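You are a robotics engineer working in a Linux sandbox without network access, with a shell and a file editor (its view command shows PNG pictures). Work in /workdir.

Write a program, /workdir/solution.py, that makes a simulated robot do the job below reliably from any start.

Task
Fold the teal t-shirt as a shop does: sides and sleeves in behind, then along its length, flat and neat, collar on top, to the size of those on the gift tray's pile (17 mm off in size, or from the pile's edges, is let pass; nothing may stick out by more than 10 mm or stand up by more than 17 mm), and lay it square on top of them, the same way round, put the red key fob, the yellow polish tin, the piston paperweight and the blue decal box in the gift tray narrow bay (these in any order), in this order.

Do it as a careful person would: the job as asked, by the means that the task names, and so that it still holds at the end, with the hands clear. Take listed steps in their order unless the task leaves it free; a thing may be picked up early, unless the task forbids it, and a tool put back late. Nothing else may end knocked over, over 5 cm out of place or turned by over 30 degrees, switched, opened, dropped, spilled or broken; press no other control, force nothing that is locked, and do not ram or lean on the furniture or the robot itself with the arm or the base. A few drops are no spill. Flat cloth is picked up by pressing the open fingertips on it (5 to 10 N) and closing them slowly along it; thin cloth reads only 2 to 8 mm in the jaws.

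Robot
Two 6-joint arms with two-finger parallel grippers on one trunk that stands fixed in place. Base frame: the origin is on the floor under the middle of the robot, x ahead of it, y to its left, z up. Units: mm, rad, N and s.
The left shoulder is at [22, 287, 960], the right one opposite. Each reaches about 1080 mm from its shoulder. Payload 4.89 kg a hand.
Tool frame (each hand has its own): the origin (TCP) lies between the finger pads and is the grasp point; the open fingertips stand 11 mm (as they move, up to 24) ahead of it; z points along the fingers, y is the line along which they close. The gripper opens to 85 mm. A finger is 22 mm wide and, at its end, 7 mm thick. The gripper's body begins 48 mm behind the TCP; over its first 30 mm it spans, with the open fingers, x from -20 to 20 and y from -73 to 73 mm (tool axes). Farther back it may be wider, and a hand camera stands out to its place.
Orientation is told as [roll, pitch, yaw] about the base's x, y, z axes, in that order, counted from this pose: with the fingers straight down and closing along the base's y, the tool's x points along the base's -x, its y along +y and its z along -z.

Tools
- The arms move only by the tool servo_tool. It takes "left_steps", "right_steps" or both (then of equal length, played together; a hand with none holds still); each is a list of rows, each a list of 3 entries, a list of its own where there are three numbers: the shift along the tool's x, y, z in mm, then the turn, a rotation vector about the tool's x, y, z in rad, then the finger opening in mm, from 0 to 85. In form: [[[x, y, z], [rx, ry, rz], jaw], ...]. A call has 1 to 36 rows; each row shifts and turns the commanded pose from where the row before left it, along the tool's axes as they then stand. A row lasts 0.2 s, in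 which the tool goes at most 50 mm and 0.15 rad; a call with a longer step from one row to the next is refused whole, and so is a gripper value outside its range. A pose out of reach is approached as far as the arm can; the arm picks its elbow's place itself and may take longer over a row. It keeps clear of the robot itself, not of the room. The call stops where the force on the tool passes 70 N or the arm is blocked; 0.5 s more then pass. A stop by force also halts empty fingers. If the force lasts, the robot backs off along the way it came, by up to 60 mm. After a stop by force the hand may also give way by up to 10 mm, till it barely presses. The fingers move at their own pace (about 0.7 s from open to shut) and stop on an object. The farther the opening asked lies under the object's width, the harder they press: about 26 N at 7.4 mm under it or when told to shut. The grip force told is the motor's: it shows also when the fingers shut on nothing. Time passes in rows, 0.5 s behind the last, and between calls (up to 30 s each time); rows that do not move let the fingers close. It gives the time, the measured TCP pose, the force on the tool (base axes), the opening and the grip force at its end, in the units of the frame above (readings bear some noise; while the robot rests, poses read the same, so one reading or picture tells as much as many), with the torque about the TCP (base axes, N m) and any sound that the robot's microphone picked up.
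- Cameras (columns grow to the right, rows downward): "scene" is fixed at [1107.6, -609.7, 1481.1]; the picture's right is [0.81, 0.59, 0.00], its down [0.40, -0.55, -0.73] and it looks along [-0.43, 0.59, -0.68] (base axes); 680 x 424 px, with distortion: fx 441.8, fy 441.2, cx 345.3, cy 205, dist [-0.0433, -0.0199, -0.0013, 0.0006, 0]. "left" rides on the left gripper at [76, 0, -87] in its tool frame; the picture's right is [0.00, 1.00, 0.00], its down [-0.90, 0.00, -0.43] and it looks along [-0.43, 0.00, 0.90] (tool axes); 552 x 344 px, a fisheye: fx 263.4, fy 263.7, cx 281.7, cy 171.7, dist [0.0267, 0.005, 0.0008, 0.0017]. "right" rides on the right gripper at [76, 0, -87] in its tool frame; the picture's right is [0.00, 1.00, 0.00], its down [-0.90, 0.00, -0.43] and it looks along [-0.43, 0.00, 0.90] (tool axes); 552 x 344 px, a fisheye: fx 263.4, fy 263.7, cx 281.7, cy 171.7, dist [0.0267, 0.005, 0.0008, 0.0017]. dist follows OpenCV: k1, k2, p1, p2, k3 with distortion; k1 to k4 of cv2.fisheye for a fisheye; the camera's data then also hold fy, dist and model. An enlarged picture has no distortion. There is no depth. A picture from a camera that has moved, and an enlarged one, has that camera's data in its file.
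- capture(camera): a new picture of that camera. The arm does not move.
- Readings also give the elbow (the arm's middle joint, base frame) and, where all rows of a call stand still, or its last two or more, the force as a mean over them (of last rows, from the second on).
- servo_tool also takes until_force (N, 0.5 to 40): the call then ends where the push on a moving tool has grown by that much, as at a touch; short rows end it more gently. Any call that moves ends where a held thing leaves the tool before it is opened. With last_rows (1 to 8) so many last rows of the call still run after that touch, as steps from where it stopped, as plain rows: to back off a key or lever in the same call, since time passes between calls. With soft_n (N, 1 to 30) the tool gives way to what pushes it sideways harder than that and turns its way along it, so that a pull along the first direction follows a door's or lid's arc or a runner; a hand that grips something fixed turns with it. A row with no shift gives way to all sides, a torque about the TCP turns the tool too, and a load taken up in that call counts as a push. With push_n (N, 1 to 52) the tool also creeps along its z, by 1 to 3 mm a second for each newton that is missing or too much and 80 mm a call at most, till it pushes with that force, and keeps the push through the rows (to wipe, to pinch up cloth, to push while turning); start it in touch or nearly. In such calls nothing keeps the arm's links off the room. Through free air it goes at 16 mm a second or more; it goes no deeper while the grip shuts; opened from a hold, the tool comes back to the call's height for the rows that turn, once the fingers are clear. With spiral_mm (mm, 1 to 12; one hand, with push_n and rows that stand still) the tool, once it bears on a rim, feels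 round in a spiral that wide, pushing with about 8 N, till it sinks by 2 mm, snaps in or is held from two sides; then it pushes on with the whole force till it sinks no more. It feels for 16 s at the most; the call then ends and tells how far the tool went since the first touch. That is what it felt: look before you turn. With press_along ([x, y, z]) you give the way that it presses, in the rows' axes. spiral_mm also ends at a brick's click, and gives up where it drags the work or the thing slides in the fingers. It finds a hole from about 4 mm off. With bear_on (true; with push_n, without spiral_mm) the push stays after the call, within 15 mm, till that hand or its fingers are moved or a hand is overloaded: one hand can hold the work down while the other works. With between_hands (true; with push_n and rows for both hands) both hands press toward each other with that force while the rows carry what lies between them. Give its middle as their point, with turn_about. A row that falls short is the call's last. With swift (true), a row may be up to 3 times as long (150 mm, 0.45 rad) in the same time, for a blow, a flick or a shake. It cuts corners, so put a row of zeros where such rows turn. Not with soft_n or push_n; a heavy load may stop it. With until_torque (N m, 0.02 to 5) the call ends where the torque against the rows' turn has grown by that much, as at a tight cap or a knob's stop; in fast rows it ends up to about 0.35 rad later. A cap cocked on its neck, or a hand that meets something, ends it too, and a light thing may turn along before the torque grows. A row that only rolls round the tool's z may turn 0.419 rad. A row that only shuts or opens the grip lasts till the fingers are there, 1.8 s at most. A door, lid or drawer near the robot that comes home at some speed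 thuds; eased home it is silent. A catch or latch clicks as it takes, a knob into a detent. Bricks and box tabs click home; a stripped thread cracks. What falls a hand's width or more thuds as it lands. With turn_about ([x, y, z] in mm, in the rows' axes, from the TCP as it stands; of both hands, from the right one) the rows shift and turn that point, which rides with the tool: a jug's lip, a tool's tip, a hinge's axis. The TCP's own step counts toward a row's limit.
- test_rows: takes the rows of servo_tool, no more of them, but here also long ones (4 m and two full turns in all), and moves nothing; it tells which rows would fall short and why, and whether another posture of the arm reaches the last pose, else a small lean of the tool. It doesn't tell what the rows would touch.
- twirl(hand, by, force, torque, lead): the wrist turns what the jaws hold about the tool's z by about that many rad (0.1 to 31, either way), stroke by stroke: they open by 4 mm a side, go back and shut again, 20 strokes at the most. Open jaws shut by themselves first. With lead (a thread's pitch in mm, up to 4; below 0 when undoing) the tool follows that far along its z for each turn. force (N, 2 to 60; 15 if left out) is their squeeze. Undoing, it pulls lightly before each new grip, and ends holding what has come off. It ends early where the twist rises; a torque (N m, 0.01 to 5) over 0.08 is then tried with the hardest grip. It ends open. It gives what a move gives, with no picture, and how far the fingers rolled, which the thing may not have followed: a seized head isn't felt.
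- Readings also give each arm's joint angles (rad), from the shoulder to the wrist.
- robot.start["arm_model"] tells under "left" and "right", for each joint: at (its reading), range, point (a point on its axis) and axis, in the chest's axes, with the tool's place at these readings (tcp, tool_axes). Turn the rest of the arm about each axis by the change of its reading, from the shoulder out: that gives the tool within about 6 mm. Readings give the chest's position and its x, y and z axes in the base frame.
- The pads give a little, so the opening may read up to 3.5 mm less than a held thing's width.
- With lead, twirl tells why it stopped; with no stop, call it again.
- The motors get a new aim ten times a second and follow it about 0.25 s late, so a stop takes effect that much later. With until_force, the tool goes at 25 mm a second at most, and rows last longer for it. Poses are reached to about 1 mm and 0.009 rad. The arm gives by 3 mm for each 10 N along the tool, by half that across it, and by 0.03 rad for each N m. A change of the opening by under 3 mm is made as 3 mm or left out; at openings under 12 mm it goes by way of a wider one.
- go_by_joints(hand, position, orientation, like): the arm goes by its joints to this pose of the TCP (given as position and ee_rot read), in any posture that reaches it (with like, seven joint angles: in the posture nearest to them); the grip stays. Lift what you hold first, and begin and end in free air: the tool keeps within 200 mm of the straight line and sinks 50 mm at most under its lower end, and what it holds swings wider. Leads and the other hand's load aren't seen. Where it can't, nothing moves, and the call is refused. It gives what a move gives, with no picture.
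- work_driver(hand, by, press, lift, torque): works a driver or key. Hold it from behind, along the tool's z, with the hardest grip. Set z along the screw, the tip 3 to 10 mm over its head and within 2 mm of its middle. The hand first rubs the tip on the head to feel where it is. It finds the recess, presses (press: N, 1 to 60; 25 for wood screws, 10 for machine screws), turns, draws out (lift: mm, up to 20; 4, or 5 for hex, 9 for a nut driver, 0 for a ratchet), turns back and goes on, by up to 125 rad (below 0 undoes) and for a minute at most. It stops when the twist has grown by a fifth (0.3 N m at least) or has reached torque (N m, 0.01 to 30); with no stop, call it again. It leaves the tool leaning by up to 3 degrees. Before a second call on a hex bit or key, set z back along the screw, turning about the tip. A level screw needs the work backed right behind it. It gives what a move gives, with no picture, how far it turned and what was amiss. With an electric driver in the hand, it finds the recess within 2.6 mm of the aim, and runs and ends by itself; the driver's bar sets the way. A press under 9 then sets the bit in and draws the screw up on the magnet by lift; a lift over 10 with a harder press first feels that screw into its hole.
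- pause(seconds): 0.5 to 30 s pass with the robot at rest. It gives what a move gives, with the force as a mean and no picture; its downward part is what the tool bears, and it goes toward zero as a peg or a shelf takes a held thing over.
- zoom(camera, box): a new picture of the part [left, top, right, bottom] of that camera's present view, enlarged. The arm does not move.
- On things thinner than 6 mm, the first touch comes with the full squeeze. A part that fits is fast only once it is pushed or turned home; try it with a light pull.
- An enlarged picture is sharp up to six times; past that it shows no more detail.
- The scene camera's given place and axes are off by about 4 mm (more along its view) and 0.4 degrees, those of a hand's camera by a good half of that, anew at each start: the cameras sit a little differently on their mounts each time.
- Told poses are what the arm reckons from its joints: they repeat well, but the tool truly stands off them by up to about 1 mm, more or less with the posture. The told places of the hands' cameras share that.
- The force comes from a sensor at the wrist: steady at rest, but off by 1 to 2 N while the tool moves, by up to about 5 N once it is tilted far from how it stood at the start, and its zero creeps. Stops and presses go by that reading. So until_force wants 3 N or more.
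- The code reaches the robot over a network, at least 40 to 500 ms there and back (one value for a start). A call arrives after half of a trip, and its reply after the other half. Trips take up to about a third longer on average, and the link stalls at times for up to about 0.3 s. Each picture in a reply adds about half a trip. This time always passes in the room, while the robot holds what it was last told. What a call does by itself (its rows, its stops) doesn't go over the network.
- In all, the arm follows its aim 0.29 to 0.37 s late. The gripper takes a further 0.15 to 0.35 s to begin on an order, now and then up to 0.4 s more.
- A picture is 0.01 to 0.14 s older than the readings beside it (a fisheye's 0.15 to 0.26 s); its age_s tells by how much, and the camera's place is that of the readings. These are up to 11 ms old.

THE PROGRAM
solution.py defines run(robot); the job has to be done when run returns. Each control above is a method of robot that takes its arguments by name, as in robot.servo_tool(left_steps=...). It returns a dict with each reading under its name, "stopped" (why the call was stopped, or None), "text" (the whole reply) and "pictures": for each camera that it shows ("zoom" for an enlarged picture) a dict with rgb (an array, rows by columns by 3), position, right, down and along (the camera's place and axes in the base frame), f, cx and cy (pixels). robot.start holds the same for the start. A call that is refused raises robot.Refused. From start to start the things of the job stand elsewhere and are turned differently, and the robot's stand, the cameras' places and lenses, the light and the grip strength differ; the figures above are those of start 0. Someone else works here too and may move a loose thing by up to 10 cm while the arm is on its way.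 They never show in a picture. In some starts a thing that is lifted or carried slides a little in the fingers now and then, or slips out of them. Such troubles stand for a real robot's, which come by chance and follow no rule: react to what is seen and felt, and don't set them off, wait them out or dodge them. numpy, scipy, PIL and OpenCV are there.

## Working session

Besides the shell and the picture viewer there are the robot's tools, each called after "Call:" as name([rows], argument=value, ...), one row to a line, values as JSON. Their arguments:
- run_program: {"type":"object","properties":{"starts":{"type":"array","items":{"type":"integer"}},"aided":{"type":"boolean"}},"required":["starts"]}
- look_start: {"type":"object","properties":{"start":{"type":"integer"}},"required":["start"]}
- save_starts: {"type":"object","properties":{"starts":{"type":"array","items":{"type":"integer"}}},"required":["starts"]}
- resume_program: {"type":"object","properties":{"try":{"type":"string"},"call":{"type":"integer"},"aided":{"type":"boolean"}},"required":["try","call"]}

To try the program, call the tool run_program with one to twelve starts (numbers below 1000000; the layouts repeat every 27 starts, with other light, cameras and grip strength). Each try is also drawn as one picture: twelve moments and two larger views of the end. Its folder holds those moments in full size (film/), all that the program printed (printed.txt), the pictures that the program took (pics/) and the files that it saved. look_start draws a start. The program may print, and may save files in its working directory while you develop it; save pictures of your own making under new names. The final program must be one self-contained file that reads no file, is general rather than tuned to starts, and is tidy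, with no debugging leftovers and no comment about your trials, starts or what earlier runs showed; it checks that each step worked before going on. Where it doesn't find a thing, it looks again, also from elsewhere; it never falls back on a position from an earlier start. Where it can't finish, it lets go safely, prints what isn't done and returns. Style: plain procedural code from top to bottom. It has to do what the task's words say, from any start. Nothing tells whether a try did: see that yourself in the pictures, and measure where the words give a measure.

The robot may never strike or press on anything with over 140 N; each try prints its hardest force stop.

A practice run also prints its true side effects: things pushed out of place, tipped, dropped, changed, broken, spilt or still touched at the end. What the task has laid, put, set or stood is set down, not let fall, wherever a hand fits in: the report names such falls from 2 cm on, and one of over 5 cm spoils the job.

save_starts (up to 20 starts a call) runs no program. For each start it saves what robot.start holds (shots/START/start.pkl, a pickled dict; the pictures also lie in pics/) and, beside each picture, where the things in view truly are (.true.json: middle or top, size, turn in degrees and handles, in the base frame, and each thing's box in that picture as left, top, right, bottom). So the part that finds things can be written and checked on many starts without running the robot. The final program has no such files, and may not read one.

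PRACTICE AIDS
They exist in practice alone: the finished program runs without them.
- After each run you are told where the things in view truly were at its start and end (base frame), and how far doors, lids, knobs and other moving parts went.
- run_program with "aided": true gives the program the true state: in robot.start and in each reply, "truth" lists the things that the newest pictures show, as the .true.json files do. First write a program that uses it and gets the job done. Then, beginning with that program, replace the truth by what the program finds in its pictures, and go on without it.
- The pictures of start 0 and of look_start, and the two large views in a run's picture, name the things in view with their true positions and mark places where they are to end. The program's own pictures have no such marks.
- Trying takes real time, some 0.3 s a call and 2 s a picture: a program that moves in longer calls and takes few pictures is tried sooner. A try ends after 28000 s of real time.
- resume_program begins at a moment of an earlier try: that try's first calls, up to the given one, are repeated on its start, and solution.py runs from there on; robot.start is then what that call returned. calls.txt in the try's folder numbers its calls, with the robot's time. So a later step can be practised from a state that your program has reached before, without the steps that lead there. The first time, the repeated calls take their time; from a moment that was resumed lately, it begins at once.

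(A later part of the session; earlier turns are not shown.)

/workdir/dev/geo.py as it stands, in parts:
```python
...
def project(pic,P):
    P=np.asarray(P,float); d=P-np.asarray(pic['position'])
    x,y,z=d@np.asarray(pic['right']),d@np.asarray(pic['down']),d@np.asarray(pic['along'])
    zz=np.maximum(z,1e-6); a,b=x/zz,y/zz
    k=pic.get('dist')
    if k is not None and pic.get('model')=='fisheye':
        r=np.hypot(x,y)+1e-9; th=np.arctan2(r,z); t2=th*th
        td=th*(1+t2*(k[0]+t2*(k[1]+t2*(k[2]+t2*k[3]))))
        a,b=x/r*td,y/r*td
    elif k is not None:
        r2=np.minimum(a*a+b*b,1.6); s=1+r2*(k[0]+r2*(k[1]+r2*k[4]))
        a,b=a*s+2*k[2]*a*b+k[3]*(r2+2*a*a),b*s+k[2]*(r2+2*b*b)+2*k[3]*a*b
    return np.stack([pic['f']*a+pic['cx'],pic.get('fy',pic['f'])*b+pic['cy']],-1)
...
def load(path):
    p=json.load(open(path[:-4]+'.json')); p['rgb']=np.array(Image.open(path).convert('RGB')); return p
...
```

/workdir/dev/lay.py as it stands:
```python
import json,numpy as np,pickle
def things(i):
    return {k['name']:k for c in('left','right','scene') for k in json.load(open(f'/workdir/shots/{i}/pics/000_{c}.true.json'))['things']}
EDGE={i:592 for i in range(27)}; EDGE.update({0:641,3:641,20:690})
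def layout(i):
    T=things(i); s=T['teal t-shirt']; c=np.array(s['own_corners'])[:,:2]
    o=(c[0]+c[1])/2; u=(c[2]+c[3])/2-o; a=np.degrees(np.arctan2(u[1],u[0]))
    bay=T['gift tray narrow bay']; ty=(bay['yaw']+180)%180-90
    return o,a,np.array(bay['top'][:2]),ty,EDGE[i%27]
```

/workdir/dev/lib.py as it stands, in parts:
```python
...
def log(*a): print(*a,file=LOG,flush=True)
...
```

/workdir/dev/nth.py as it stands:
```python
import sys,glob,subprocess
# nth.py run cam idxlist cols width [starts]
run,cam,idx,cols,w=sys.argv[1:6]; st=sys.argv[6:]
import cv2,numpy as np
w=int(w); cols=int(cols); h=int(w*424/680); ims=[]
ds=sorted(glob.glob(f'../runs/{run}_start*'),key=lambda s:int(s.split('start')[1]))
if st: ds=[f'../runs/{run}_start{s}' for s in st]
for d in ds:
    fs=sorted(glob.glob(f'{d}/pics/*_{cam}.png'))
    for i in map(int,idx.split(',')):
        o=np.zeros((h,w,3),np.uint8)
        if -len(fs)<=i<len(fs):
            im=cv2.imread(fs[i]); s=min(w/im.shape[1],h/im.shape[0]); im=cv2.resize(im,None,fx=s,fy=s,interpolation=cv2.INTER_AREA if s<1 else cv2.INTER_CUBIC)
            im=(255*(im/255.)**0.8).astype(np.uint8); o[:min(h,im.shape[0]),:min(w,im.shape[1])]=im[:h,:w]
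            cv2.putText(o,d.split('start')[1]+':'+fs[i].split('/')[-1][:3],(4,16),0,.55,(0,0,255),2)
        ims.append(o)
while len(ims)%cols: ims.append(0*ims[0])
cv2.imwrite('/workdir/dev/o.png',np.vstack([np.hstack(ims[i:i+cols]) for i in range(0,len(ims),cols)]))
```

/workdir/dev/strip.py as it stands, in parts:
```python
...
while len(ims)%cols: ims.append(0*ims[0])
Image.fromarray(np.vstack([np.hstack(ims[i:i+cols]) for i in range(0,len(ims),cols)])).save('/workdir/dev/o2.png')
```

Call:
run_program(starts=[1,5,14,2,6,7,8,13,11,3,20,27], aided=true)

```text
start 1: the program ran to its end; ended at 113 s after 43 calls; force stops 0; side effects: none; picture: runs/013_start1/film.png
truly, at the start (base frame, mm): teal t-shirt middle [882.0, 374.0, 742.0], its own corners (two of the hem, then the upper outer ends) [[686.0, 581.0, 742.0], [623.0, 254.0, 742.0], [947.0, 104.0, 743.0], [1042.0, 600.0, 743.0]], the middle of its top edge [1081.0, 335.0, 742.0], 100% lying open; red key fob middle [912.0, -321.0, 748.0], turned -43.0 degrees; gift tray narrow bay top [691.0, -116.0, 744.0], turned -87.0 degrees; yellow polish tin middle [721.0, -355.0, 751.0], turned 69.0 degrees; piston paperweight middle [670.0, -445.0, 759.0], turned -108.0 degrees; blue decal box middle [828.0, -350.0, 750.0], turned -64.0 degrees
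truly, at the end (base frame, mm): teal t-shirt middle [892.0, -109.0, 777.0], its own corners (two of the hem, then the upper outer ends) [[968.0, -69.0, 772.0], [959.0, -161.0, 776.0], [969.0, -105.0, 766.0], [959.0, -91.0, 774.0]], the middle of its top edge [1012.0, -94.0, 760.0], 34% lying open; red key fob middle [912.0, -321.0, 748.0], turned -43.0 degrees; gift tray narrow bay top [691.0, -116.0, 744.0], turned -87.0 degrees; yellow polish tin middle [721.0, -355.0, 751.0], turned 69.0 degrees; piston paperweight middle [670.0, -445.0, 759.0], turned -108.0 degrees; blue decal box middle [828.0, -350.0, 750.0], turned -64.0 degrees

start 5: the program ran to its end; ended at 86 s after 39 calls; force stops 0; side effects: none; picture: runs/013_start5/film.png
truly, at the start (base frame, mm): teal t-shirt middle [843.0, 369.0, 742.0], its own corners (two of the hem, then the upper outer ends) [[609.0, 532.0, 742.0], [615.0, 199.0, 742.0], [962.0, 119.0, 743.0], [953.0, 623.0, 743.0]], the middle of its top edge [1046.0, 373.0, 742.0], 100% lying open; red key fob middle [839.0, -318.0, 748.0], turned -106.0 degrees; gift tray narrow bay top [698.0, -108.0, 744.0], turned -88.0 degrees; yellow polish tin middle [736.0, -318.0, 751.0], turned 96.0 degrees; piston paperweight middle [661.0, -372.0, 759.0], turned -21.0 degrees; blue decal box middle [775.0, -435.0, 750.0], turned 139.0 degrees
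truly, at the end (base frame, mm): teal t-shirt middle [903.0, -107.0, 775.0], its own corners (two of the hem, then the upper outer ends) [[982.0, -32.0, 772.0], [968.0, -162.0, 772.0], [986.0, -110.0, 766.0], [973.0, -46.0, 776.0]], the middle of its top edge [1028.0, -112.0, 751.0], 36% lying open; red key fob middle [839.0, -318.0, 748.0], turned -106.0 degrees; gift tray narrow bay top [698.0, -108.0, 744.0], turned -88.0 degrees; yellow polish tin middle [736.0, -318.0, 751.0], turned 96.0 degrees; piston paperweight middle [661.0, -372.0, 759.0], turned -21.0 degrees; blue decal box middle [775.0, -435.0, 750.0], turned 139.0 degrees

start 14: the program ran to its end; ended at 67 s after 28 calls; force stops 0; side effects: gt tee is still touched; picture: runs/013_start14/film.png
truly, at the start (base frame, mm): teal t-shirt middle [886.0, 397.0, 742.0], its own corners (two of the hem, then the upper outer ends) [[669.0, 583.0, 742.0], [640.0, 252.0, 742.0], [977.0, 136.0, 743.0], [1022.0, 638.0, 743.0]], the middle of its top edge [1087.0, 379.0, 742.0], 100% lying open; red key fob middle [822.0, -276.0, 748.0], turned -91.0 degrees; gift tray narrow bay top [695.0, -23.0, 744.0], turned -94.0 degrees; yellow polish tin middle [694.0, -374.0, 751.0], turned -166.0 degrees; piston paperweight middle [733.0, -293.0, 759.0], turned -141.0 degrees; blue decal box middle [827.0, -349.0, 750.0], turned 123.0 degrees
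truly, at the end (base frame, mm): teal t-shirt middle [792.0, 272.0, 747.0], its own corners (two of the hem, then the upper outer ends) [[597.0, 299.0, 742.0], [608.0, 207.0, 741.0], [896.0, 306.0, 750.0], [853.0, 243.0, 741.0]], the middle of its top edge [971.0, 291.0, 742.0], 50% lying open; red key fob middle [822.0, -276.0, 748.0], turned -91.0 degrees; gift tray narrow bay top [695.0, -23.0, 744.0], turned -94.0 degrees; yellow polish tin middle [694.0, -374.0, 751.0], turned -166.0 degrees; piston paperweight middle [733.0, -293.0, 759.0], turned -141.0 degrees; blue decal box middle [827.0, -349.0, 750.0], turned 123.0 degrees; gift tray middle [850.0, -34.0, 751.0], turned -94.0 degrees; folded teal t-shirt middle [893.0, -35.0, 754.0], turned -94.0 degrees

start 2: the program ran to its end; ended at 86 s after 39 calls; force stops 0; side effects: none; picture: runs/013_start2/film.png
truly, at the start (base frame, mm): teal t-shirt middle [887.0, 431.0, 742.0], its own corners (two of the hem, then the upper outer ends) [[693.0, 640.0, 742.0], [627.0, 313.0, 742.0], [950.0, 161.0, 743.0], [1049.0, 655.0, 743.0]], the middle of its top edge [1086.0, 391.0, 742.0], 100% lying open; red key fob middle [734.0, -309.0, 748.0], turned 5.0 degrees; gift tray narrow bay top [743.0, -96.0, 744.0], turned -93.0 degrees; yellow polish tin middle [648.0, -306.0, 751.0], turned -4.0 degrees; piston paperweight middle [725.0, -394.0, 759.0], turned -79.0 degrees; blue decal box middle [879.0, -382.0, 750.0], turned 39.0 degrees
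truly, at the end (base frame, mm): teal t-shirt middle [942.0, -108.0, 777.0], its own corners (two of the hem, then the upper outer ends) [[1031.0, -65.0, 770.0], [1005.0, -159.0, 771.0], [1022.0, -119.0, 766.0], [1021.0, -69.0, 778.0]], the middle of its top edge [1063.0, -109.0, 758.0], 34% lying open; red key fob middle [734.0, -309.0, 748.0], turned 5.0 degrees; gift tray narrow bay top [743.0, -96.0, 744.0], turned -93.0 degrees; yellow polish tin middle [648.0, -306.0, 751.0], turned -4.0 degrees; piston paperweight middle [725.0, -394.0, 759.0], turned -79.0 degrees; blue decal box middle [879.0, -382.0, 750.0], turned 39.0 degrees

start 6: the program ran to its end; ended at 99 s after 43 calls; force stops 0; side effects: none; picture: runs/013_start6/film.png
truly, at the start (base frame, mm): teal t-shirt middle [877.0, 521.0, 742.0], its own corners (two of the hem, then the upper outer ends) [[643.0, 685.0, 742.0], [646.0, 352.0, 742.0], [993.0, 269.0, 743.0], [989.0, 774.0, 743.0]], the middle of its top edge [1079.0, 522.0, 742.0], 100% lying open; red key fob middle [926.0, -183.0, 748.0], turned 99.0 degrees; gift tray narrow bay top [763.0, 61.0, 744.0], turned -90.0 degrees; yellow polish tin middle [649.0, -153.0, 751.0], turned 140.0 degrees; piston paperweight middle [735.0, -177.0, 759.0], turned -135.0 degrees; blue decal box middle [853.0, -312.0, 750.0], turned -103.0 degrees; gift tray middle [918.0, 60.0, 751.0], turned -90.0 degrees; folded teal t-shirt middle [961.0, 61.0, 754.0], turned -91.0 degrees
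truly, at the end (base frame, mm): teal t-shirt middle [965.0, 65.0, 776.0], its own corners (two of the hem, then the upper outer ends) [[1037.0, 167.0, 757.0], [1021.0, 16.0, 780.0], [1058.0, 36.0, 766.0], [1032.0, 51.0, 774.0]], the middle of its top edge [1083.0, 96.0, 752.0], 33% lying open; red key fob middle [926.0, -183.0, 748.0], turned 99.0 degrees; gift tray narrow bay top [763.0, 61.0, 744.0], turned -90.0 degrees; yellow polish tin middle [649.0, -153.0, 751.0], turned 140.0 degrees; piston paperweight middle [735.0, -177.0, 759.0], turned -135.0 degrees; blue decal box middle [853.0, -312.0, 750.0], turned -103.0 degrees

start 7: the program ran to its end; ended at 102 s after 39 calls; force stops 0; side effects: none; picture: runs/013_start7/film.png
truly, at the start (base frame, mm): teal t-shirt middle [892.0, 386.0, 742.0], its own corners (two of the hem, then the upper outer ends) [[673.0, 568.0, 742.0], [649.0, 236.0, 742.0], [988.0, 126.0, 743.0], [1025.0, 629.0, 743.0]], the middle of its top edge [1094.0, 371.0, 742.0], 100% lying open; red key fob middle [902.0, -242.0, 748.0], turned -65.0 degrees; gift tray narrow bay top [741.0, -51.0, 744.0], turned -90.0 degrees; yellow polish tin middle [710.0, -287.0, 751.0], turned -20.0 degrees; piston paperweight middle [706.0, -384.0, 759.0], turned 70.0 degrees; blue decal box middle [867.0, -333.0, 750.0], turned -103.0 degrees; gift tray middle [897.0, -52.0, 751.0], turned -90.0 degrees
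truly, at the end (base frame, mm): teal t-shirt middle [938.0, -52.0, 777.0], its own corners (two of the hem, then the upper outer ends) [[1030.0, -6.0, 772.0], [1003.0, -99.0, 777.0], [1015.0, -53.0, 771.0], [996.0, 1.0, 776.0]], the middle of its top edge [1054.0, -38.0, 765.0], 33% lying open; red key fob middle [902.0, -242.0, 748.0], turned -65.0 degrees; gift tray narrow bay top [741.0, -51.0, 744.0], turned -90.0 degrees; yellow polish tin middle [710.0, -287.0, 751.0], turned -20.0 degrees; piston paperweight middle [706.0, -384.0, 759.0], turned 70.0 degrees; blue decal box middle [867.0, -333.0, 750.0], turned -103.0 degrees

start 8: the program ran to its end; ended at 102 s after 43 calls; force stops 0; side effects: none; picture: runs/013_start8/film.png
truly, at the start (base frame, mm): teal t-shirt middle [889.0, 436.0, 742.0], its own corners (two of the hem, then the upper outer ends) [[675.0, 626.0, 742.0], [641.0, 295.0, 742.0], [976.0, 173.0, 743.0], [1029.0, 675.0, 743.0]], the middle of its top edge [1090.0, 415.0, 742.0], 100% lying open; red key fob middle [817.0, -199.0, 748.0], turned 2.0 degrees; gift tray narrow bay top [691.0, -1.0, 744.0], turned -90.0 degrees; yellow polish tin middle [691.0, -217.0, 751.0], turned -83.0 degrees; piston paperweight middle [715.0, -303.0, 759.0], turned -123.0 degrees; blue decal box middle [852.0, -286.0, 750.0], turned -167.0 degrees
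truly, at the end (base frame, mm): teal t-shirt middle [899.0, -2.0, 776.0], its own corners (two of the hem, then the upper outer ends) [[961.0, 72.0, 771.0], [969.0, -61.0, 770.0], [987.0, -2.0, 766.0], [971.0, 37.0, 775.0]], the middle of its top edge [1023.0, 6.0, 752.0], 34% lying open; red key fob middle [817.0, -199.0, 748.0], turned 2.0 degrees; gift tray narrow bay top [691.0, -1.0, 744.0], turned -90.0 degrees; yellow polish tin middle [691.0, -217.0, 751.0], turned -83.0 degrees; piston paperweight middle [715.0, -303.0, 759.0], turned -123.0 degrees; blue decal box middle [852.0, -286.0, 750.0], turned -167.0 degrees

start 13: the program ran to its end; ended at 109 s after 43 calls; force stops 0; side effects: none; picture: runs/013_start13/film.png
truly, at the start (base frame, mm): teal t-shirt middle [884.0, 294.0, 742.0], its own corners (two of the hem, then the upper outer ends) [[680.0, 493.0, 742.0], [630.0, 164.0, 742.0], [960.0, 27.0, 743.0], [1035.0, 526.0, 743.0]], the middle of its top edge [1085.0, 264.0, 742.0], 100% lying open; red key fob middle [654.0, -385.0, 748.0], turned -13.0 degrees; gift tray narrow bay top [769.0, -139.0, 744.0], turned -97.0 degrees; yellow polish tin middle [645.0, -287.0, 751.0], turned 166.0 degrees; piston paperweight middle [677.0, -513.0, 759.0], turned 1.0 degrees; blue decal box middle [920.0, -424.0, 750.0], turned -70.0 degrees; gift tray middle [923.0, -158.0, 751.0], turned -97.0 degrees; folded teal t-shirt middle [966.0, -163.0, 754.0], turned -98.0 degrees
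truly, at the end (base frame, mm): teal t-shirt middle [960.0, -162.0, 778.0], its own corners (two of the hem, then the upper outer ends) [[1028.0, -82.0, 770.0], [1022.0, -217.0, 769.0], [1037.0, -180.0, 766.0], [1006.0, -162.0, 771.0]], the middle of its top edge [1085.0, -165.0, 762.0], 33% lying open; red key fob middle [654.0, -385.0, 748.0], turned -13.0 degrees; gift tray narrow bay top [769.0, -139.0, 744.0], turned -97.0 degrees; yellow polish tin middle [645.0, -287.0, 751.0], turned 166.0 degrees; piston paperweight middle [677.0, -513.0, 759.0], turned 1.0 degrees; blue decal box middle [920.0, -424.0, 750.0], turned -70.0 degrees

start 11: the program ran to its end; ended at 95 s after 39 calls; force stops 0; side effects: none; picture: runs/013_start11/film.png
truly, at the start (base frame, mm): teal t-shirt middle [846.0, 434.0, 742.0], its own corners (two of the hem, then the upper outer ends) [[624.0, 614.0, 742.0], [605.0, 282.0, 742.0], [945.0, 176.0, 743.0], [974.0, 680.0, 743.0]], the middle of its top edge [1048.0, 423.0, 742.0], 100% lying open; red key fob middle [814.0, -247.0, 748.0], turned -65.0 degrees; gift tray narrow bay top [752.0, -48.0, 744.0], turned -86.0 degrees; yellow polish tin middle [639.0, -191.0, 751.0], turned 49.0 degrees; piston paperweight middle [724.0, -314.0, 759.0], turned -168.0 degrees; blue decal box middle [916.0, -260.0, 750.0], turned -133.0 degrees; gift tray middle [907.0, -37.0, 751.0], turned -86.0 degrees
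truly, at the end (base frame, mm): teal t-shirt middle [953.0, -35.0, 778.0], its own corners (two of the hem, then the upper outer ends) [[1023.0, 21.0, 770.0], [1025.0, -79.0, 777.0], [1016.0, -18.0, 771.0], [1020.0, -3.0, 773.0]], the middle of its top edge [1074.0, -31.0, 754.0], 32% lying open; red key fob middle [814.0, -247.0, 748.0], turned -65.0 degrees; gift tray narrow bay top [752.0, -48.0, 744.0], turned -86.0 degrees; yellow polish tin middle [639.0, -191.0, 751.0], turned 49.0 degrees; piston paperweight middle [724.0, -314.0, 759.0], turned -168.0 degrees; blue decal box middle [916.0, -260.0, 750.0], turned -133.0 degrees

start 3: the program ran to its end; ended at 97 s after 39 calls; force stops 0; side effects: none; picture: runs/013_start3/film.png
truly, at the start (base frame, mm): teal t-shirt middle [962.0, 338.0, 742.0], its own corners (two of the hem, then the upper outer ends) [[751.0, 530.0, 742.0], [713.0, 199.0, 742.0], [1047.0, 75.0, 743.0], [1105.0, 576.0, 743.0]], the middle of its top edge [1164.0, 315.0, 742.0], 100% lying open; red key fob middle [901.0, -319.0, 748.0], turned 127.0 degrees; gift tray narrow bay top [807.0, -96.0, 744.0], turned -93.0 degrees; yellow polish tin middle [705.0, -327.0, 751.0], turned 15.0 degrees; piston paperweight middle [757.0, -420.0, 759.0], turned -101.0 degrees; blue decal box middle [911.0, -430.0, 750.0], turned -126.0 degrees
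truly, at the end (base frame, mm): teal t-shirt middle [985.0, -109.0, 781.0], its own corners (two of the hem, then the upper outer ends) [[1043.0, -54.0, 769.0], [1032.0, -163.0, 767.0], [1048.0, -145.0, 766.0], [1024.0, -72.0, 774.0]], the middle of its top edge [1105.0, -114.0, 766.0], 32% lying open; red key fob middle [901.0, -319.0, 748.0], turned 127.0 degrees; gift tray narrow bay top [807.0, -96.0, 744.0], turned -93.0 degrees; yellow polish tin middle [705.0, -327.0, 751.0], turned 15.0 degrees; piston paperweight middle [757.0, -420.0, 759.0], turned -101.0 degrees; blue decal box middle [911.0, -430.0, 750.0], turned -126.0 degrees

start 20: the program ran to its end; ended at 97 s after 43 calls; force stops 0; side effects: none; picture: runs/013_start20/film.png
truly, at the start (base frame, mm): teal t-shirt middle [962.0, 443.0, 742.0], its own corners (two of the hem, then the upper outer ends) [[739.0, 621.0, 742.0], [722.0, 288.0, 742.0], [1064.0, 185.0, 743.0], [1089.0, 689.0, 743.0]], the middle of its top edge [1165.0, 432.0, 742.0], 100% lying open; red key fob middle [950.0, -273.0, 748.0], turned -138.0 degrees; gift tray narrow bay top [795.0, -64.0, 744.0], turned -84.0 degrees; yellow polish tin middle [837.0, -273.0, 751.0], turned -144.0 degrees; piston paperweight middle [747.0, -362.0, 759.0], turned 17.0 degrees; blue decal box middle [889.0, -363.0, 750.0], turned -3.0 degrees
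truly, at the end (base frame, mm): teal t-shirt middle [997.0, -45.0, 776.0], its own corners (two of the hem, then the upper outer ends) [[1073.0, 32.0, 771.0], [1077.0, -92.0, 773.0], [1090.0, -57.0, 766.0], [1058.0, -33.0, 770.0]], the middle of its top edge [1114.0, -17.0, 756.0], 34% lying open; red key fob middle [950.0, -273.0, 748.0], turned -138.0 degrees; gift tray narrow bay top [795.0, -64.0, 744.0], turned -84.0 degrees; yellow polish tin middle [837.0, -273.0, 751.0], turned -144.0 degrees; piston paperweight middle [747.0, -362.0, 759.0], turned 17.0 degrees; blue decal box middle [889.0, -363.0, 750.0], turned -3.0 degrees

start 27: the program ran to its end; ended at 95 s after 39 calls; force stops 0; side effects: none; picture: runs/013_start27/film.png
truly, at the start (base frame, mm): teal t-shirt middle [913.0, 400.0, 742.0], its own corners (two of the hem, then the upper outer ends) [[700.0, 589.0, 742.0], [666.0, 258.0, 742.0], [1002.0, 137.0, 743.0], [1053.0, 639.0, 743.0]], the middle of its top edge [1115.0, 379.0, 742.0], 100% lying open; red key fob middle [891.0, -275.0, 748.0], turned -64.0 degrees; gift tray narrow bay top [743.0, -38.0, 744.0], turned -96.0 degrees; yellow polish tin middle [774.0, -271.0, 751.0], turned 122.0 degrees; piston paperweight middle [677.0, -259.0, 759.0], turned 171.0 degrees; blue decal box middle [814.0, -374.0, 750.0], turned -17.0 degrees; gift tray middle [897.0, -53.0, 751.0], turned -96.0 degrees
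truly, at the end (base frame, mm): teal t-shirt middle [944.0, -63.0, 775.0], its own corners (two of the hem, then the upper outer ends) [[1036.0, -34.0, 775.0], [1013.0, -125.0, 772.0], [1031.0, -106.0, 766.0], [1017.0, -57.0, 772.0]], the middle of its top edge [1062.0, -62.0, 758.0], 34% lying open; red key fob middle [891.0, -275.0, 748.0], turned -64.0 degrees; gift tray narrow bay top [743.0, -38.0, 744.0], turned -96.0 degrees; yellow polish tin middle [774.0, -271.0, 751.0], turned 122.0 degrees; piston paperweight middle [677.0, -259.0, 759.0], turned 171.0 degrees; blue decal box middle [814.0, -374.0, 750.0], turned -17.0 degrees
```

```bash
cd /workdir/dev; R=$(ls ../runs | tail -1 | cut -c1-3); echo $R; for d in $(ls -d ../runs/${R}_* | sort -t t -k3 -n); do echo $d; grep -E "^(seen|SHORT|STOP|abort)" $d/log.txt | cut -c1-150;  echo "   " $(grep -E "^(strip|final)" $d/log.txt | grep -o "top_z': [0-9]*") $(grep -E "^shut" $d/log.txt | grep -o "gap.*stop" | sed 's/stop//;s/gap//'); done; python3 nth.py $R zoom -1 4 480
```

```text
013
../runs/013_start1
seen: c 4.9 k -4.1 top 220.5 widths [0, 191, 194, 198, 196, 189, 184, 181]
seen: c 0.2 k 0.4 top 236.5 widths [0, 192, 195, 198, 194, 189, 183, 181]
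    top_z': 762 top_z': 800 3.0 42.7 3.7 14.7 5.5 25.7 5.9 19.1
../runs/013_start2
seen: c 5.1 k -3.3 top 218.0 widths [0, 192, 195, 198, 198, 192, 187, 184]
    top_z': 762 top_z': 799 5.3 27.3 3.2 27.4 6.4 11.0 6.4 18.1
../runs/013_start3
seen: c 2.1 k -2.8 top 219.0 widths [0, 193, 196, 200, 199, 191, 185, 180]
    top_z': 766 top_z': 823 3.7 11.6 3.7 9.6 4.8 37.8 6.5 18.8
../runs/013_start5
seen: c 11.5 k -3.9 top 216.0 widths [0, 195, 202, 206, 202, 195, 189, 188]
    top_z': 764 top_z': 800 4.0 8.1 3.6 12.7 4.0 39.1 6.5 20.6
../runs/013_start6
seen: c -6.4 k -1.9 top 216.0 widths [0, 176, 178, 178, 179, 175, 171, 167]
seen: c 0.6 k 0.1 top 234.5 widths [0, 180, 177, 177, 178, 175, 171, 166]
    top_z': 764 top_z': 799 4.0 12.8 3.6 9.7 5.2 42.5 5.7 28.2
../runs/013_start7
seen: c 2.9 k -2.6 top 218.5 widths [0, 192, 195, 197, 196, 193, 191, 189]
    top_z': 762 top_z': 802 3.6 13.4 4.4 8.6 6.0 22.5 6.5 15.7
../runs/013_start8
seen: c 7.2 k -2.6 top 209.0 widths [0, 191, 193, 193, 190, 184, 177, 176]
seen: c -0.6 k 1.1 top 236.0 widths [0, 191, 193, 194, 189, 182, 176, 175]
    top_z': 763 top_z': 803 4.3 8.1 4.3 7.3 6.8 10.7 7.2 10.2
../runs/013_start11
seen: c 4.0 k -3.1 top 215.5 widths [0, 186, 191, 194, 192, 188, 184, 181]
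    top_z': 765 top_z': 806 3.6 11.7 3.6 9.9 6.5 12.8 5.5 25.1
../runs/013_start13
seen: c 3.7 k -3.6 top 218.0 widths [0, 180, 184, 187, 187, 184, 181, 178]
seen: c 0.1 k 0.9 top 236.0 widths [0, 181, 185, 187, 186, 184, 180, 179]
    top_z': 761 top_z': 809 3.7 12.0 3.1 36.9 7.1 17.1 6.1 20.5
../runs/013_start14
seen: c 2.7 k -2.2 top 217.0 widths [0, 199, 204, 210, 207, 201, 194, 192]
SHORT {'left': 4.3, 'right': 5.1} , 1.0]]
aborted
    top_z': 765 4.1 9.1 4.1 7.4
../runs/013_start20
seen: c 2.0 k -2.6 top 208.5 widths [0, 179, 184, 190, 191, 187, 184, 182]
seen: c -3.2 k 0.7 top 237.0 widths [0, 0, 184, 190, 189, 187, 183, 182]
    top_z': 760 top_z': 799 4.6 5.6 4.2 7.7 6.5 16.8 7.2 11.0
../runs/013_start27
seen: c -5.7 k -3.2 top 223.5 widths [0, 188, 194, 193, 190, 185, 179, 177]
    top_z': 764 top_z': 799 3.1 26.5 4.1 7.1 6.5 16.3 6.7 12.2
```

View /workdir/dev/o.png

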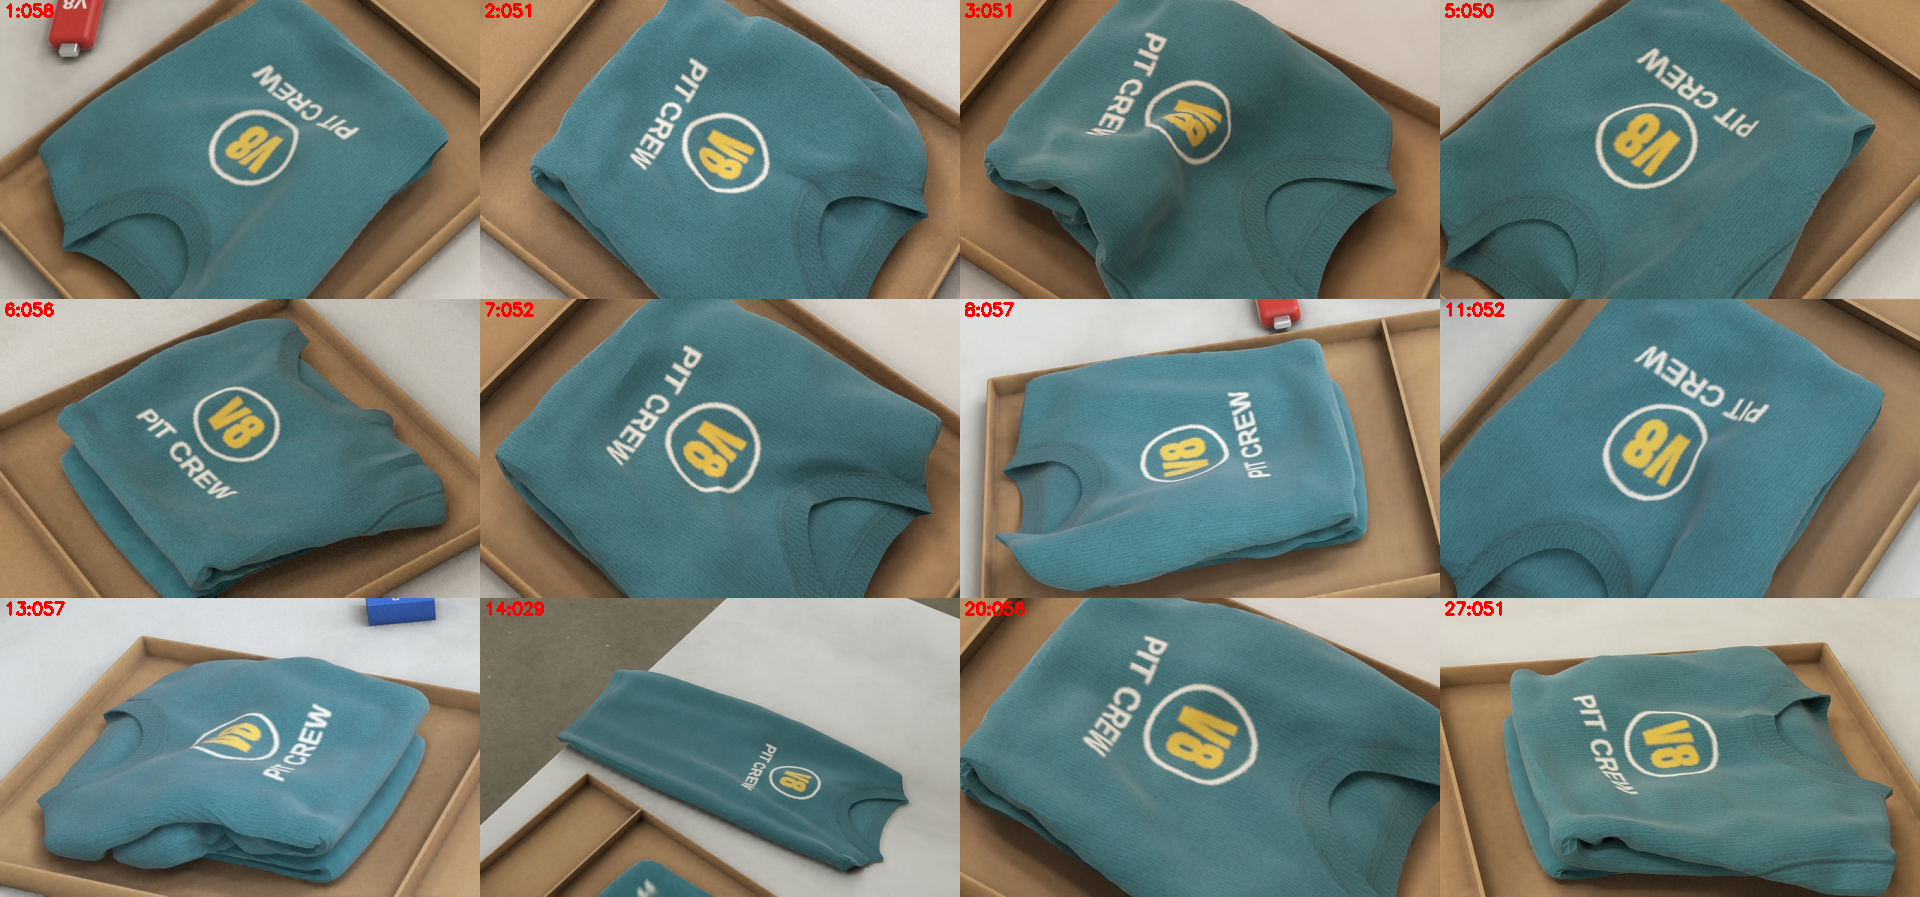

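```bash
cd /workdir/dev; cat > fin.py <<'E'
import sys,glob
from geo import *; from lay import layout
# fin.py run cam idx z cols [starts]
run,cam,idx,z,cols=sys.argv[1],sys.argv[2],int(sys.argv[3]),float(sys.argv[4]),int(sys.argv[5]); st=sys.argv[6:]
ds=sorted(glob.glob(f'../runs/{run}_start*'),key=lambda s:int(s.split('start')[1]))
if st: ds=[f'../runs/{run}_start{s}' for s in st]
ims=[]; hu,hv,res=165,135,0.9
for d in ds:
    k=int(d.split('start')[1]); o,a,B,ty,E=layout(k%27); e=np.array([np.cos(np.radians(ty)),np.sin(np.radians(ty))]); n=np.array([-e[1],e[0]]); c=B+198*e
    f=sorted(glob.glob(f'{d}/pics/*_{cam}.png'))[idx]
    U,V=np.meshgrid(np.arange(hu,-hu,-res),np.arange(hv,-hv,-res),indexing='ij')
    P=np.stack([c[0]+U*e[0]+V*n[0],c[1]+U*e[1]+V*n[1],U*0+z],-1); pic=load(f); uv=project(pic,P).astype(np.float32)
    im=cv2.remap(pic['rgb'],uv[...,0],uv[...,1],cv2.INTER_CUBIC); im=(255*(im/255.)**0.7).astype(np.uint8)
    for v in (-92,0,92): im[::6,int((hv-v)/res)]=(255,0,0)
    for u in (-113,0,113): im[int((hu-u)/res),::6]=(255,0,0)
    cv2.putText(im,str(k),(3,14),0,.5,(255,255,0),2); ims.append(im)
while len(ims)%cols: ims.append(0*ims[0])
Image.fromarray(np.vstack([np.hstack(ims[i:i+cols]) for i in range(0,len(ims),cols)])).save('/workdir/dev/o2.png')
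E
python3 fin.py 013 right 1 762 6 1 2 3 6 13 20; cp o2.png a.png; python3 fin.py 013 right -1 780 6; python3 -c "
import cv2,numpy as np; cv2.imwrite('o2.png',np.vstack([cv2.imread('a.png'),cv2.imread('o2.png')]))"; python3 nth.py 013 zoom 1,2,3,4 4 450 1 3 13 27 8
```

```text
(no output)
```

View /workdir/dev/o2.png

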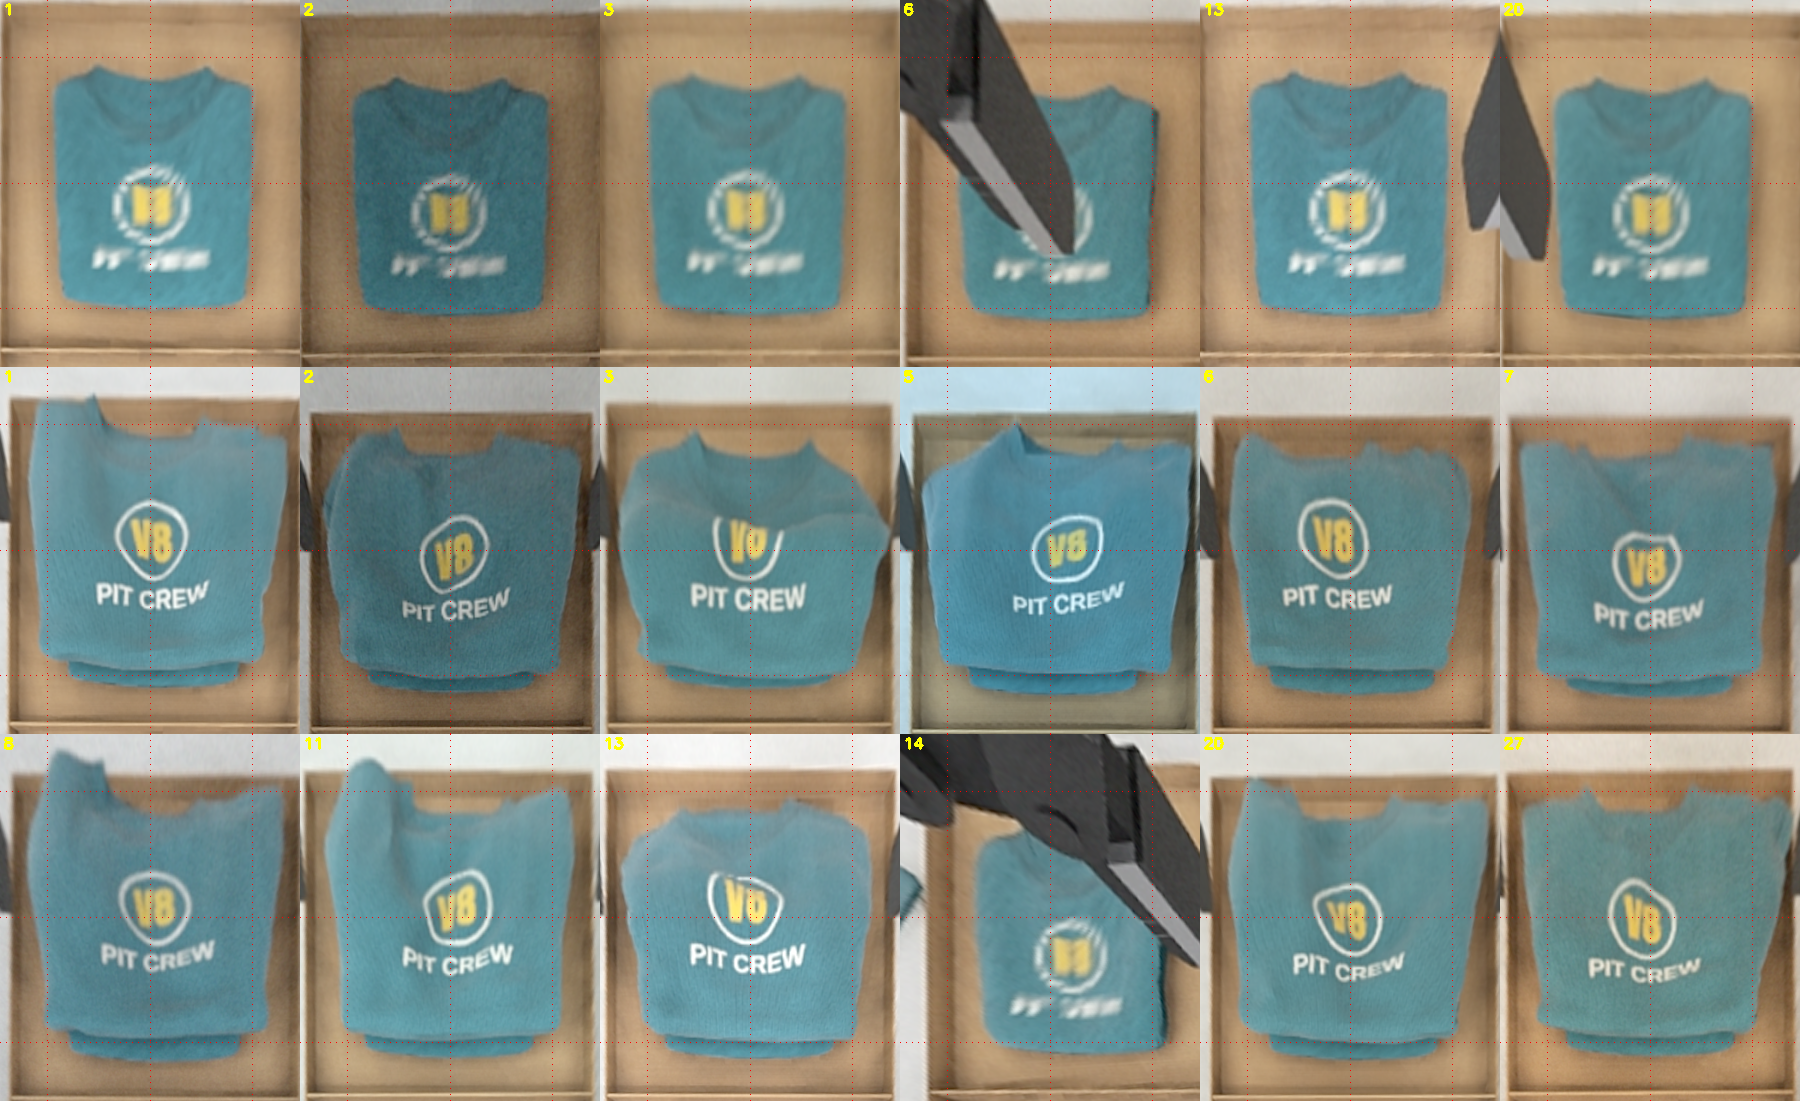

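View /workdir/dev/o.png

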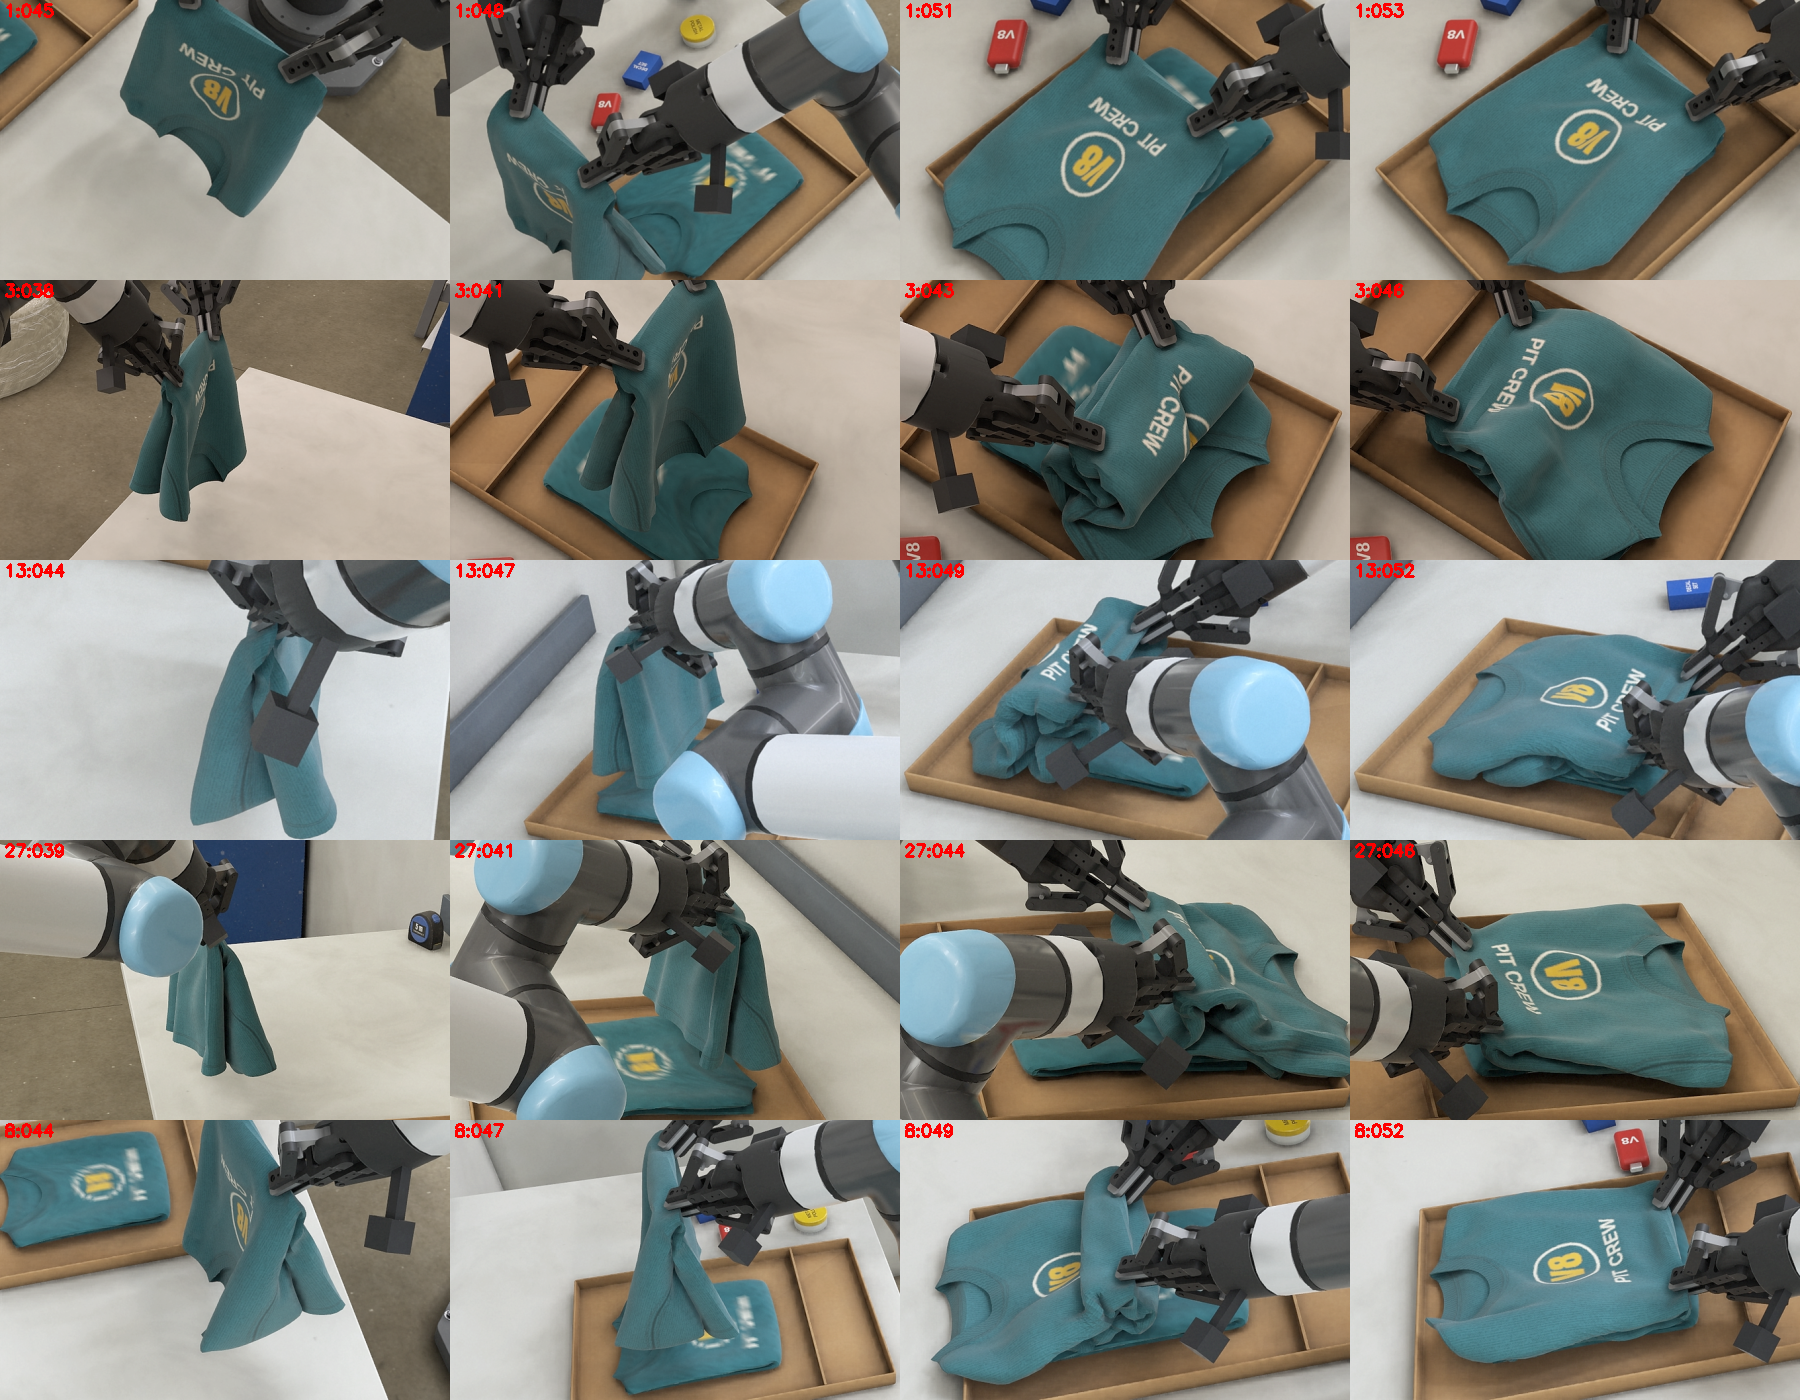

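```bash
cd /workdir/dev; cat > tips.py <<'E'
import sys,glob,ast,re,numpy as np
from lay import layout
def fr(t,b):
    e=np.array([np.cos(np.radians(b)),np.sin(np.radians(b))]); n=np.array([-e[1],e[0]]); nk=np.array(t['neck'][:2]); c=np.array(t['centre'][:2])
    f=lambda P,o=nk:' '.join('(%4d %4d)'%((np.array(p[:2])-o)@e,(np.array(p[:2])-c)@n) for p in P)
    return f(t['own_corners'])+' neck v %3d'%((nk-c)@n)+' top %d'%t['top_z']
for d in sorted(glob.glob(f'../runs/{sys.argv[1]}_start*'),key=lambda s:int(s.split('start')[1])):
    k=int(d.split('start')[1]); L=open(d+'/log.txt').read().split('\n')
    for l in L:
        if l.startswith(('strip','final')) and '{' in l:
            t=ast.literal_eval(l[l.index('{'):l.rindex('}')+1]); b=layout(k%27)[3] if l[0]=='f' else float(sys.argv[2])
            print('%3d'%k,l[:5],fr(t,b))
E
python3 tips.py 013 4; grep -h "^final" ../runs/013_start1/log.txt
```

```text
  1 strip (-412   31) (-419  -37) ( -76   39) (-128  -41) neck v  16 top 762
  1 final ( -42   35) ( -56  -55) ( -43    0) ( -52   14) neck v   8 top 800
  2 strip (-412   28) (-418  -44) ( -74   37) (-132  -34) neck v  17 top 762
  2 final ( -34   47) ( -55  -47) ( -40   -6) ( -44   43) neck v   5 top 799
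  3 strip (-351   25) (-360  -49) ( -77   39) (-131  -35) neck v  16 top 766
  3 final ( -65   57) ( -70  -51) ( -55  -32) ( -83   38) neck v   1 top 823
  5 strip (-413   29) (-419  -65) ( -75   40) (-130  -31) neck v   8 top 764
  5 final ( -43   72) ( -61  -57) ( -41   -5) ( -52   58) neck v  -9 top 800
  6 strip (-367   28) (-374  -34) ( -65   37) (-160  -11) neck v  32 top 764
  6 final ( -46  102) ( -62  -49) ( -25  -29) ( -51  -14) neck v  31 top 799
  7 strip (-411   29) (-417  -33) ( -76   36) (-123  -34) neck v  14 top 762
  7 final ( -24   46) ( -51  -47) ( -39   -1) ( -58   53) neck v  14 top 802
  8 strip (-393   18) (-405  -62) ( -68   36) (-123  -41) neck v  19 top 763
  8 final ( -62   74) ( -54  -59) ( -36    0) ( -52   39) neck v   8 top 803
 11 strip (-406   22) (-419  -39) ( -78   24) (-120  -42) neck v   8 top 765
 11 final ( -47   50) ( -52  -48) ( -56   12) ( -51   27) neck v  -4 top 806
 13 strip (-412   19) (-417  -37) ( -73   41) (-124  -48) neck v  17 top 761
 13 final ( -66   87) ( -56  -47) ( -45   -8) ( -78    5) neck v  12 top 809
 14 strip (-417   27) (-419  -51) ( -74   28) (-124  -29) neck v   8 top 765
 20 strip (-289   16) (-296  -52) ( -71   43) (-122  -47) neck v  23 top 760
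 20 final ( -35   68) ( -44  -55) ( -28  -21) ( -57    5) neck v  15 top 799
 27 strip (-352    9) (-357  -49) ( -75   29) (-134  -46) neck v  25 top 764
 27 final ( -28   38) ( -42  -54) ( -26  -33) ( -45   13) neck v  13 top 799
final {'name': 'teal t-shirt', 'centre': [892.0, -109.0, 777.0], 'corners': [[792.0, -204.0, 778.0], [999.0, -221.0, 770.0], [995.0, 0.0, 788.0], [787.0, -13.0, 783.0]], 'top_z': 800.0, 'own_corners': [[968.0, -69.0, 772.0], [959.0, -161.0, 776.0], [969.0, -105.0, 766.0], [959.0, -91.0, 774.0]], 'lies_open': 0.34, 'neck': [1012.0, -94.0, 760.0]} pile [ 889. -106.] 3.0
```

```bash
cd /workdir/dev; cat > strip.py <<'E'
import sys,glob
from geo import *
# strip.py run idx cols : left camera picture, centred under the tool
run,idx,cols=sys.argv[1],int(sys.argv[2]),int(sys.argv[3]); ims=[]; hv,res=125,1
for d in sorted(glob.glob(f'../runs/{run}_start*'),key=lambda s:int(s.split('start')[1])):
    f=sorted(glob.glob(f'{d}/pics/*_left.png'))[idx]; pic=load(f)
    n=np.array(pic['right'][:2]); n/=np.linalg.norm(n); e=np.array([n[1],-n[0]]); c=np.array(pic['position'][:2])+76*e
    U,V=np.meshgrid(np.arange(255,-160,-res),np.arange(hv,-hv,-res),indexing='ij')
    P=np.stack([c[0]+U*e[0]+V*n[0],c[1]+U*e[1]+V*n[1],U*0+752],-1); uv=project(pic,P).astype(np.float32)
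    im=cv2.remap(pic['rgb'],uv[...,0],uv[...,1],cv2.INTER_CUBIC); im=(255*(im/255.)**0.75).astype(np.uint8)
    for v in (-90,0,90): im[::6,int((hv-v)/res)]=(255,0,0)
    cv2.putText(im,d.split('start')[1],(3,14),0,.5,(255,0,0),2); ims.append(im)
while len(ims)%cols: ims.append(0*ims[0])
Image.fromarray(np.vstack([np.hstack(ims[i:i+cols]) for i in range(0,len(ims),cols)])).save('/workdir/dev/o2.png')
E
python3 strip.py 013 -1 6
```

```text
(no output)
```

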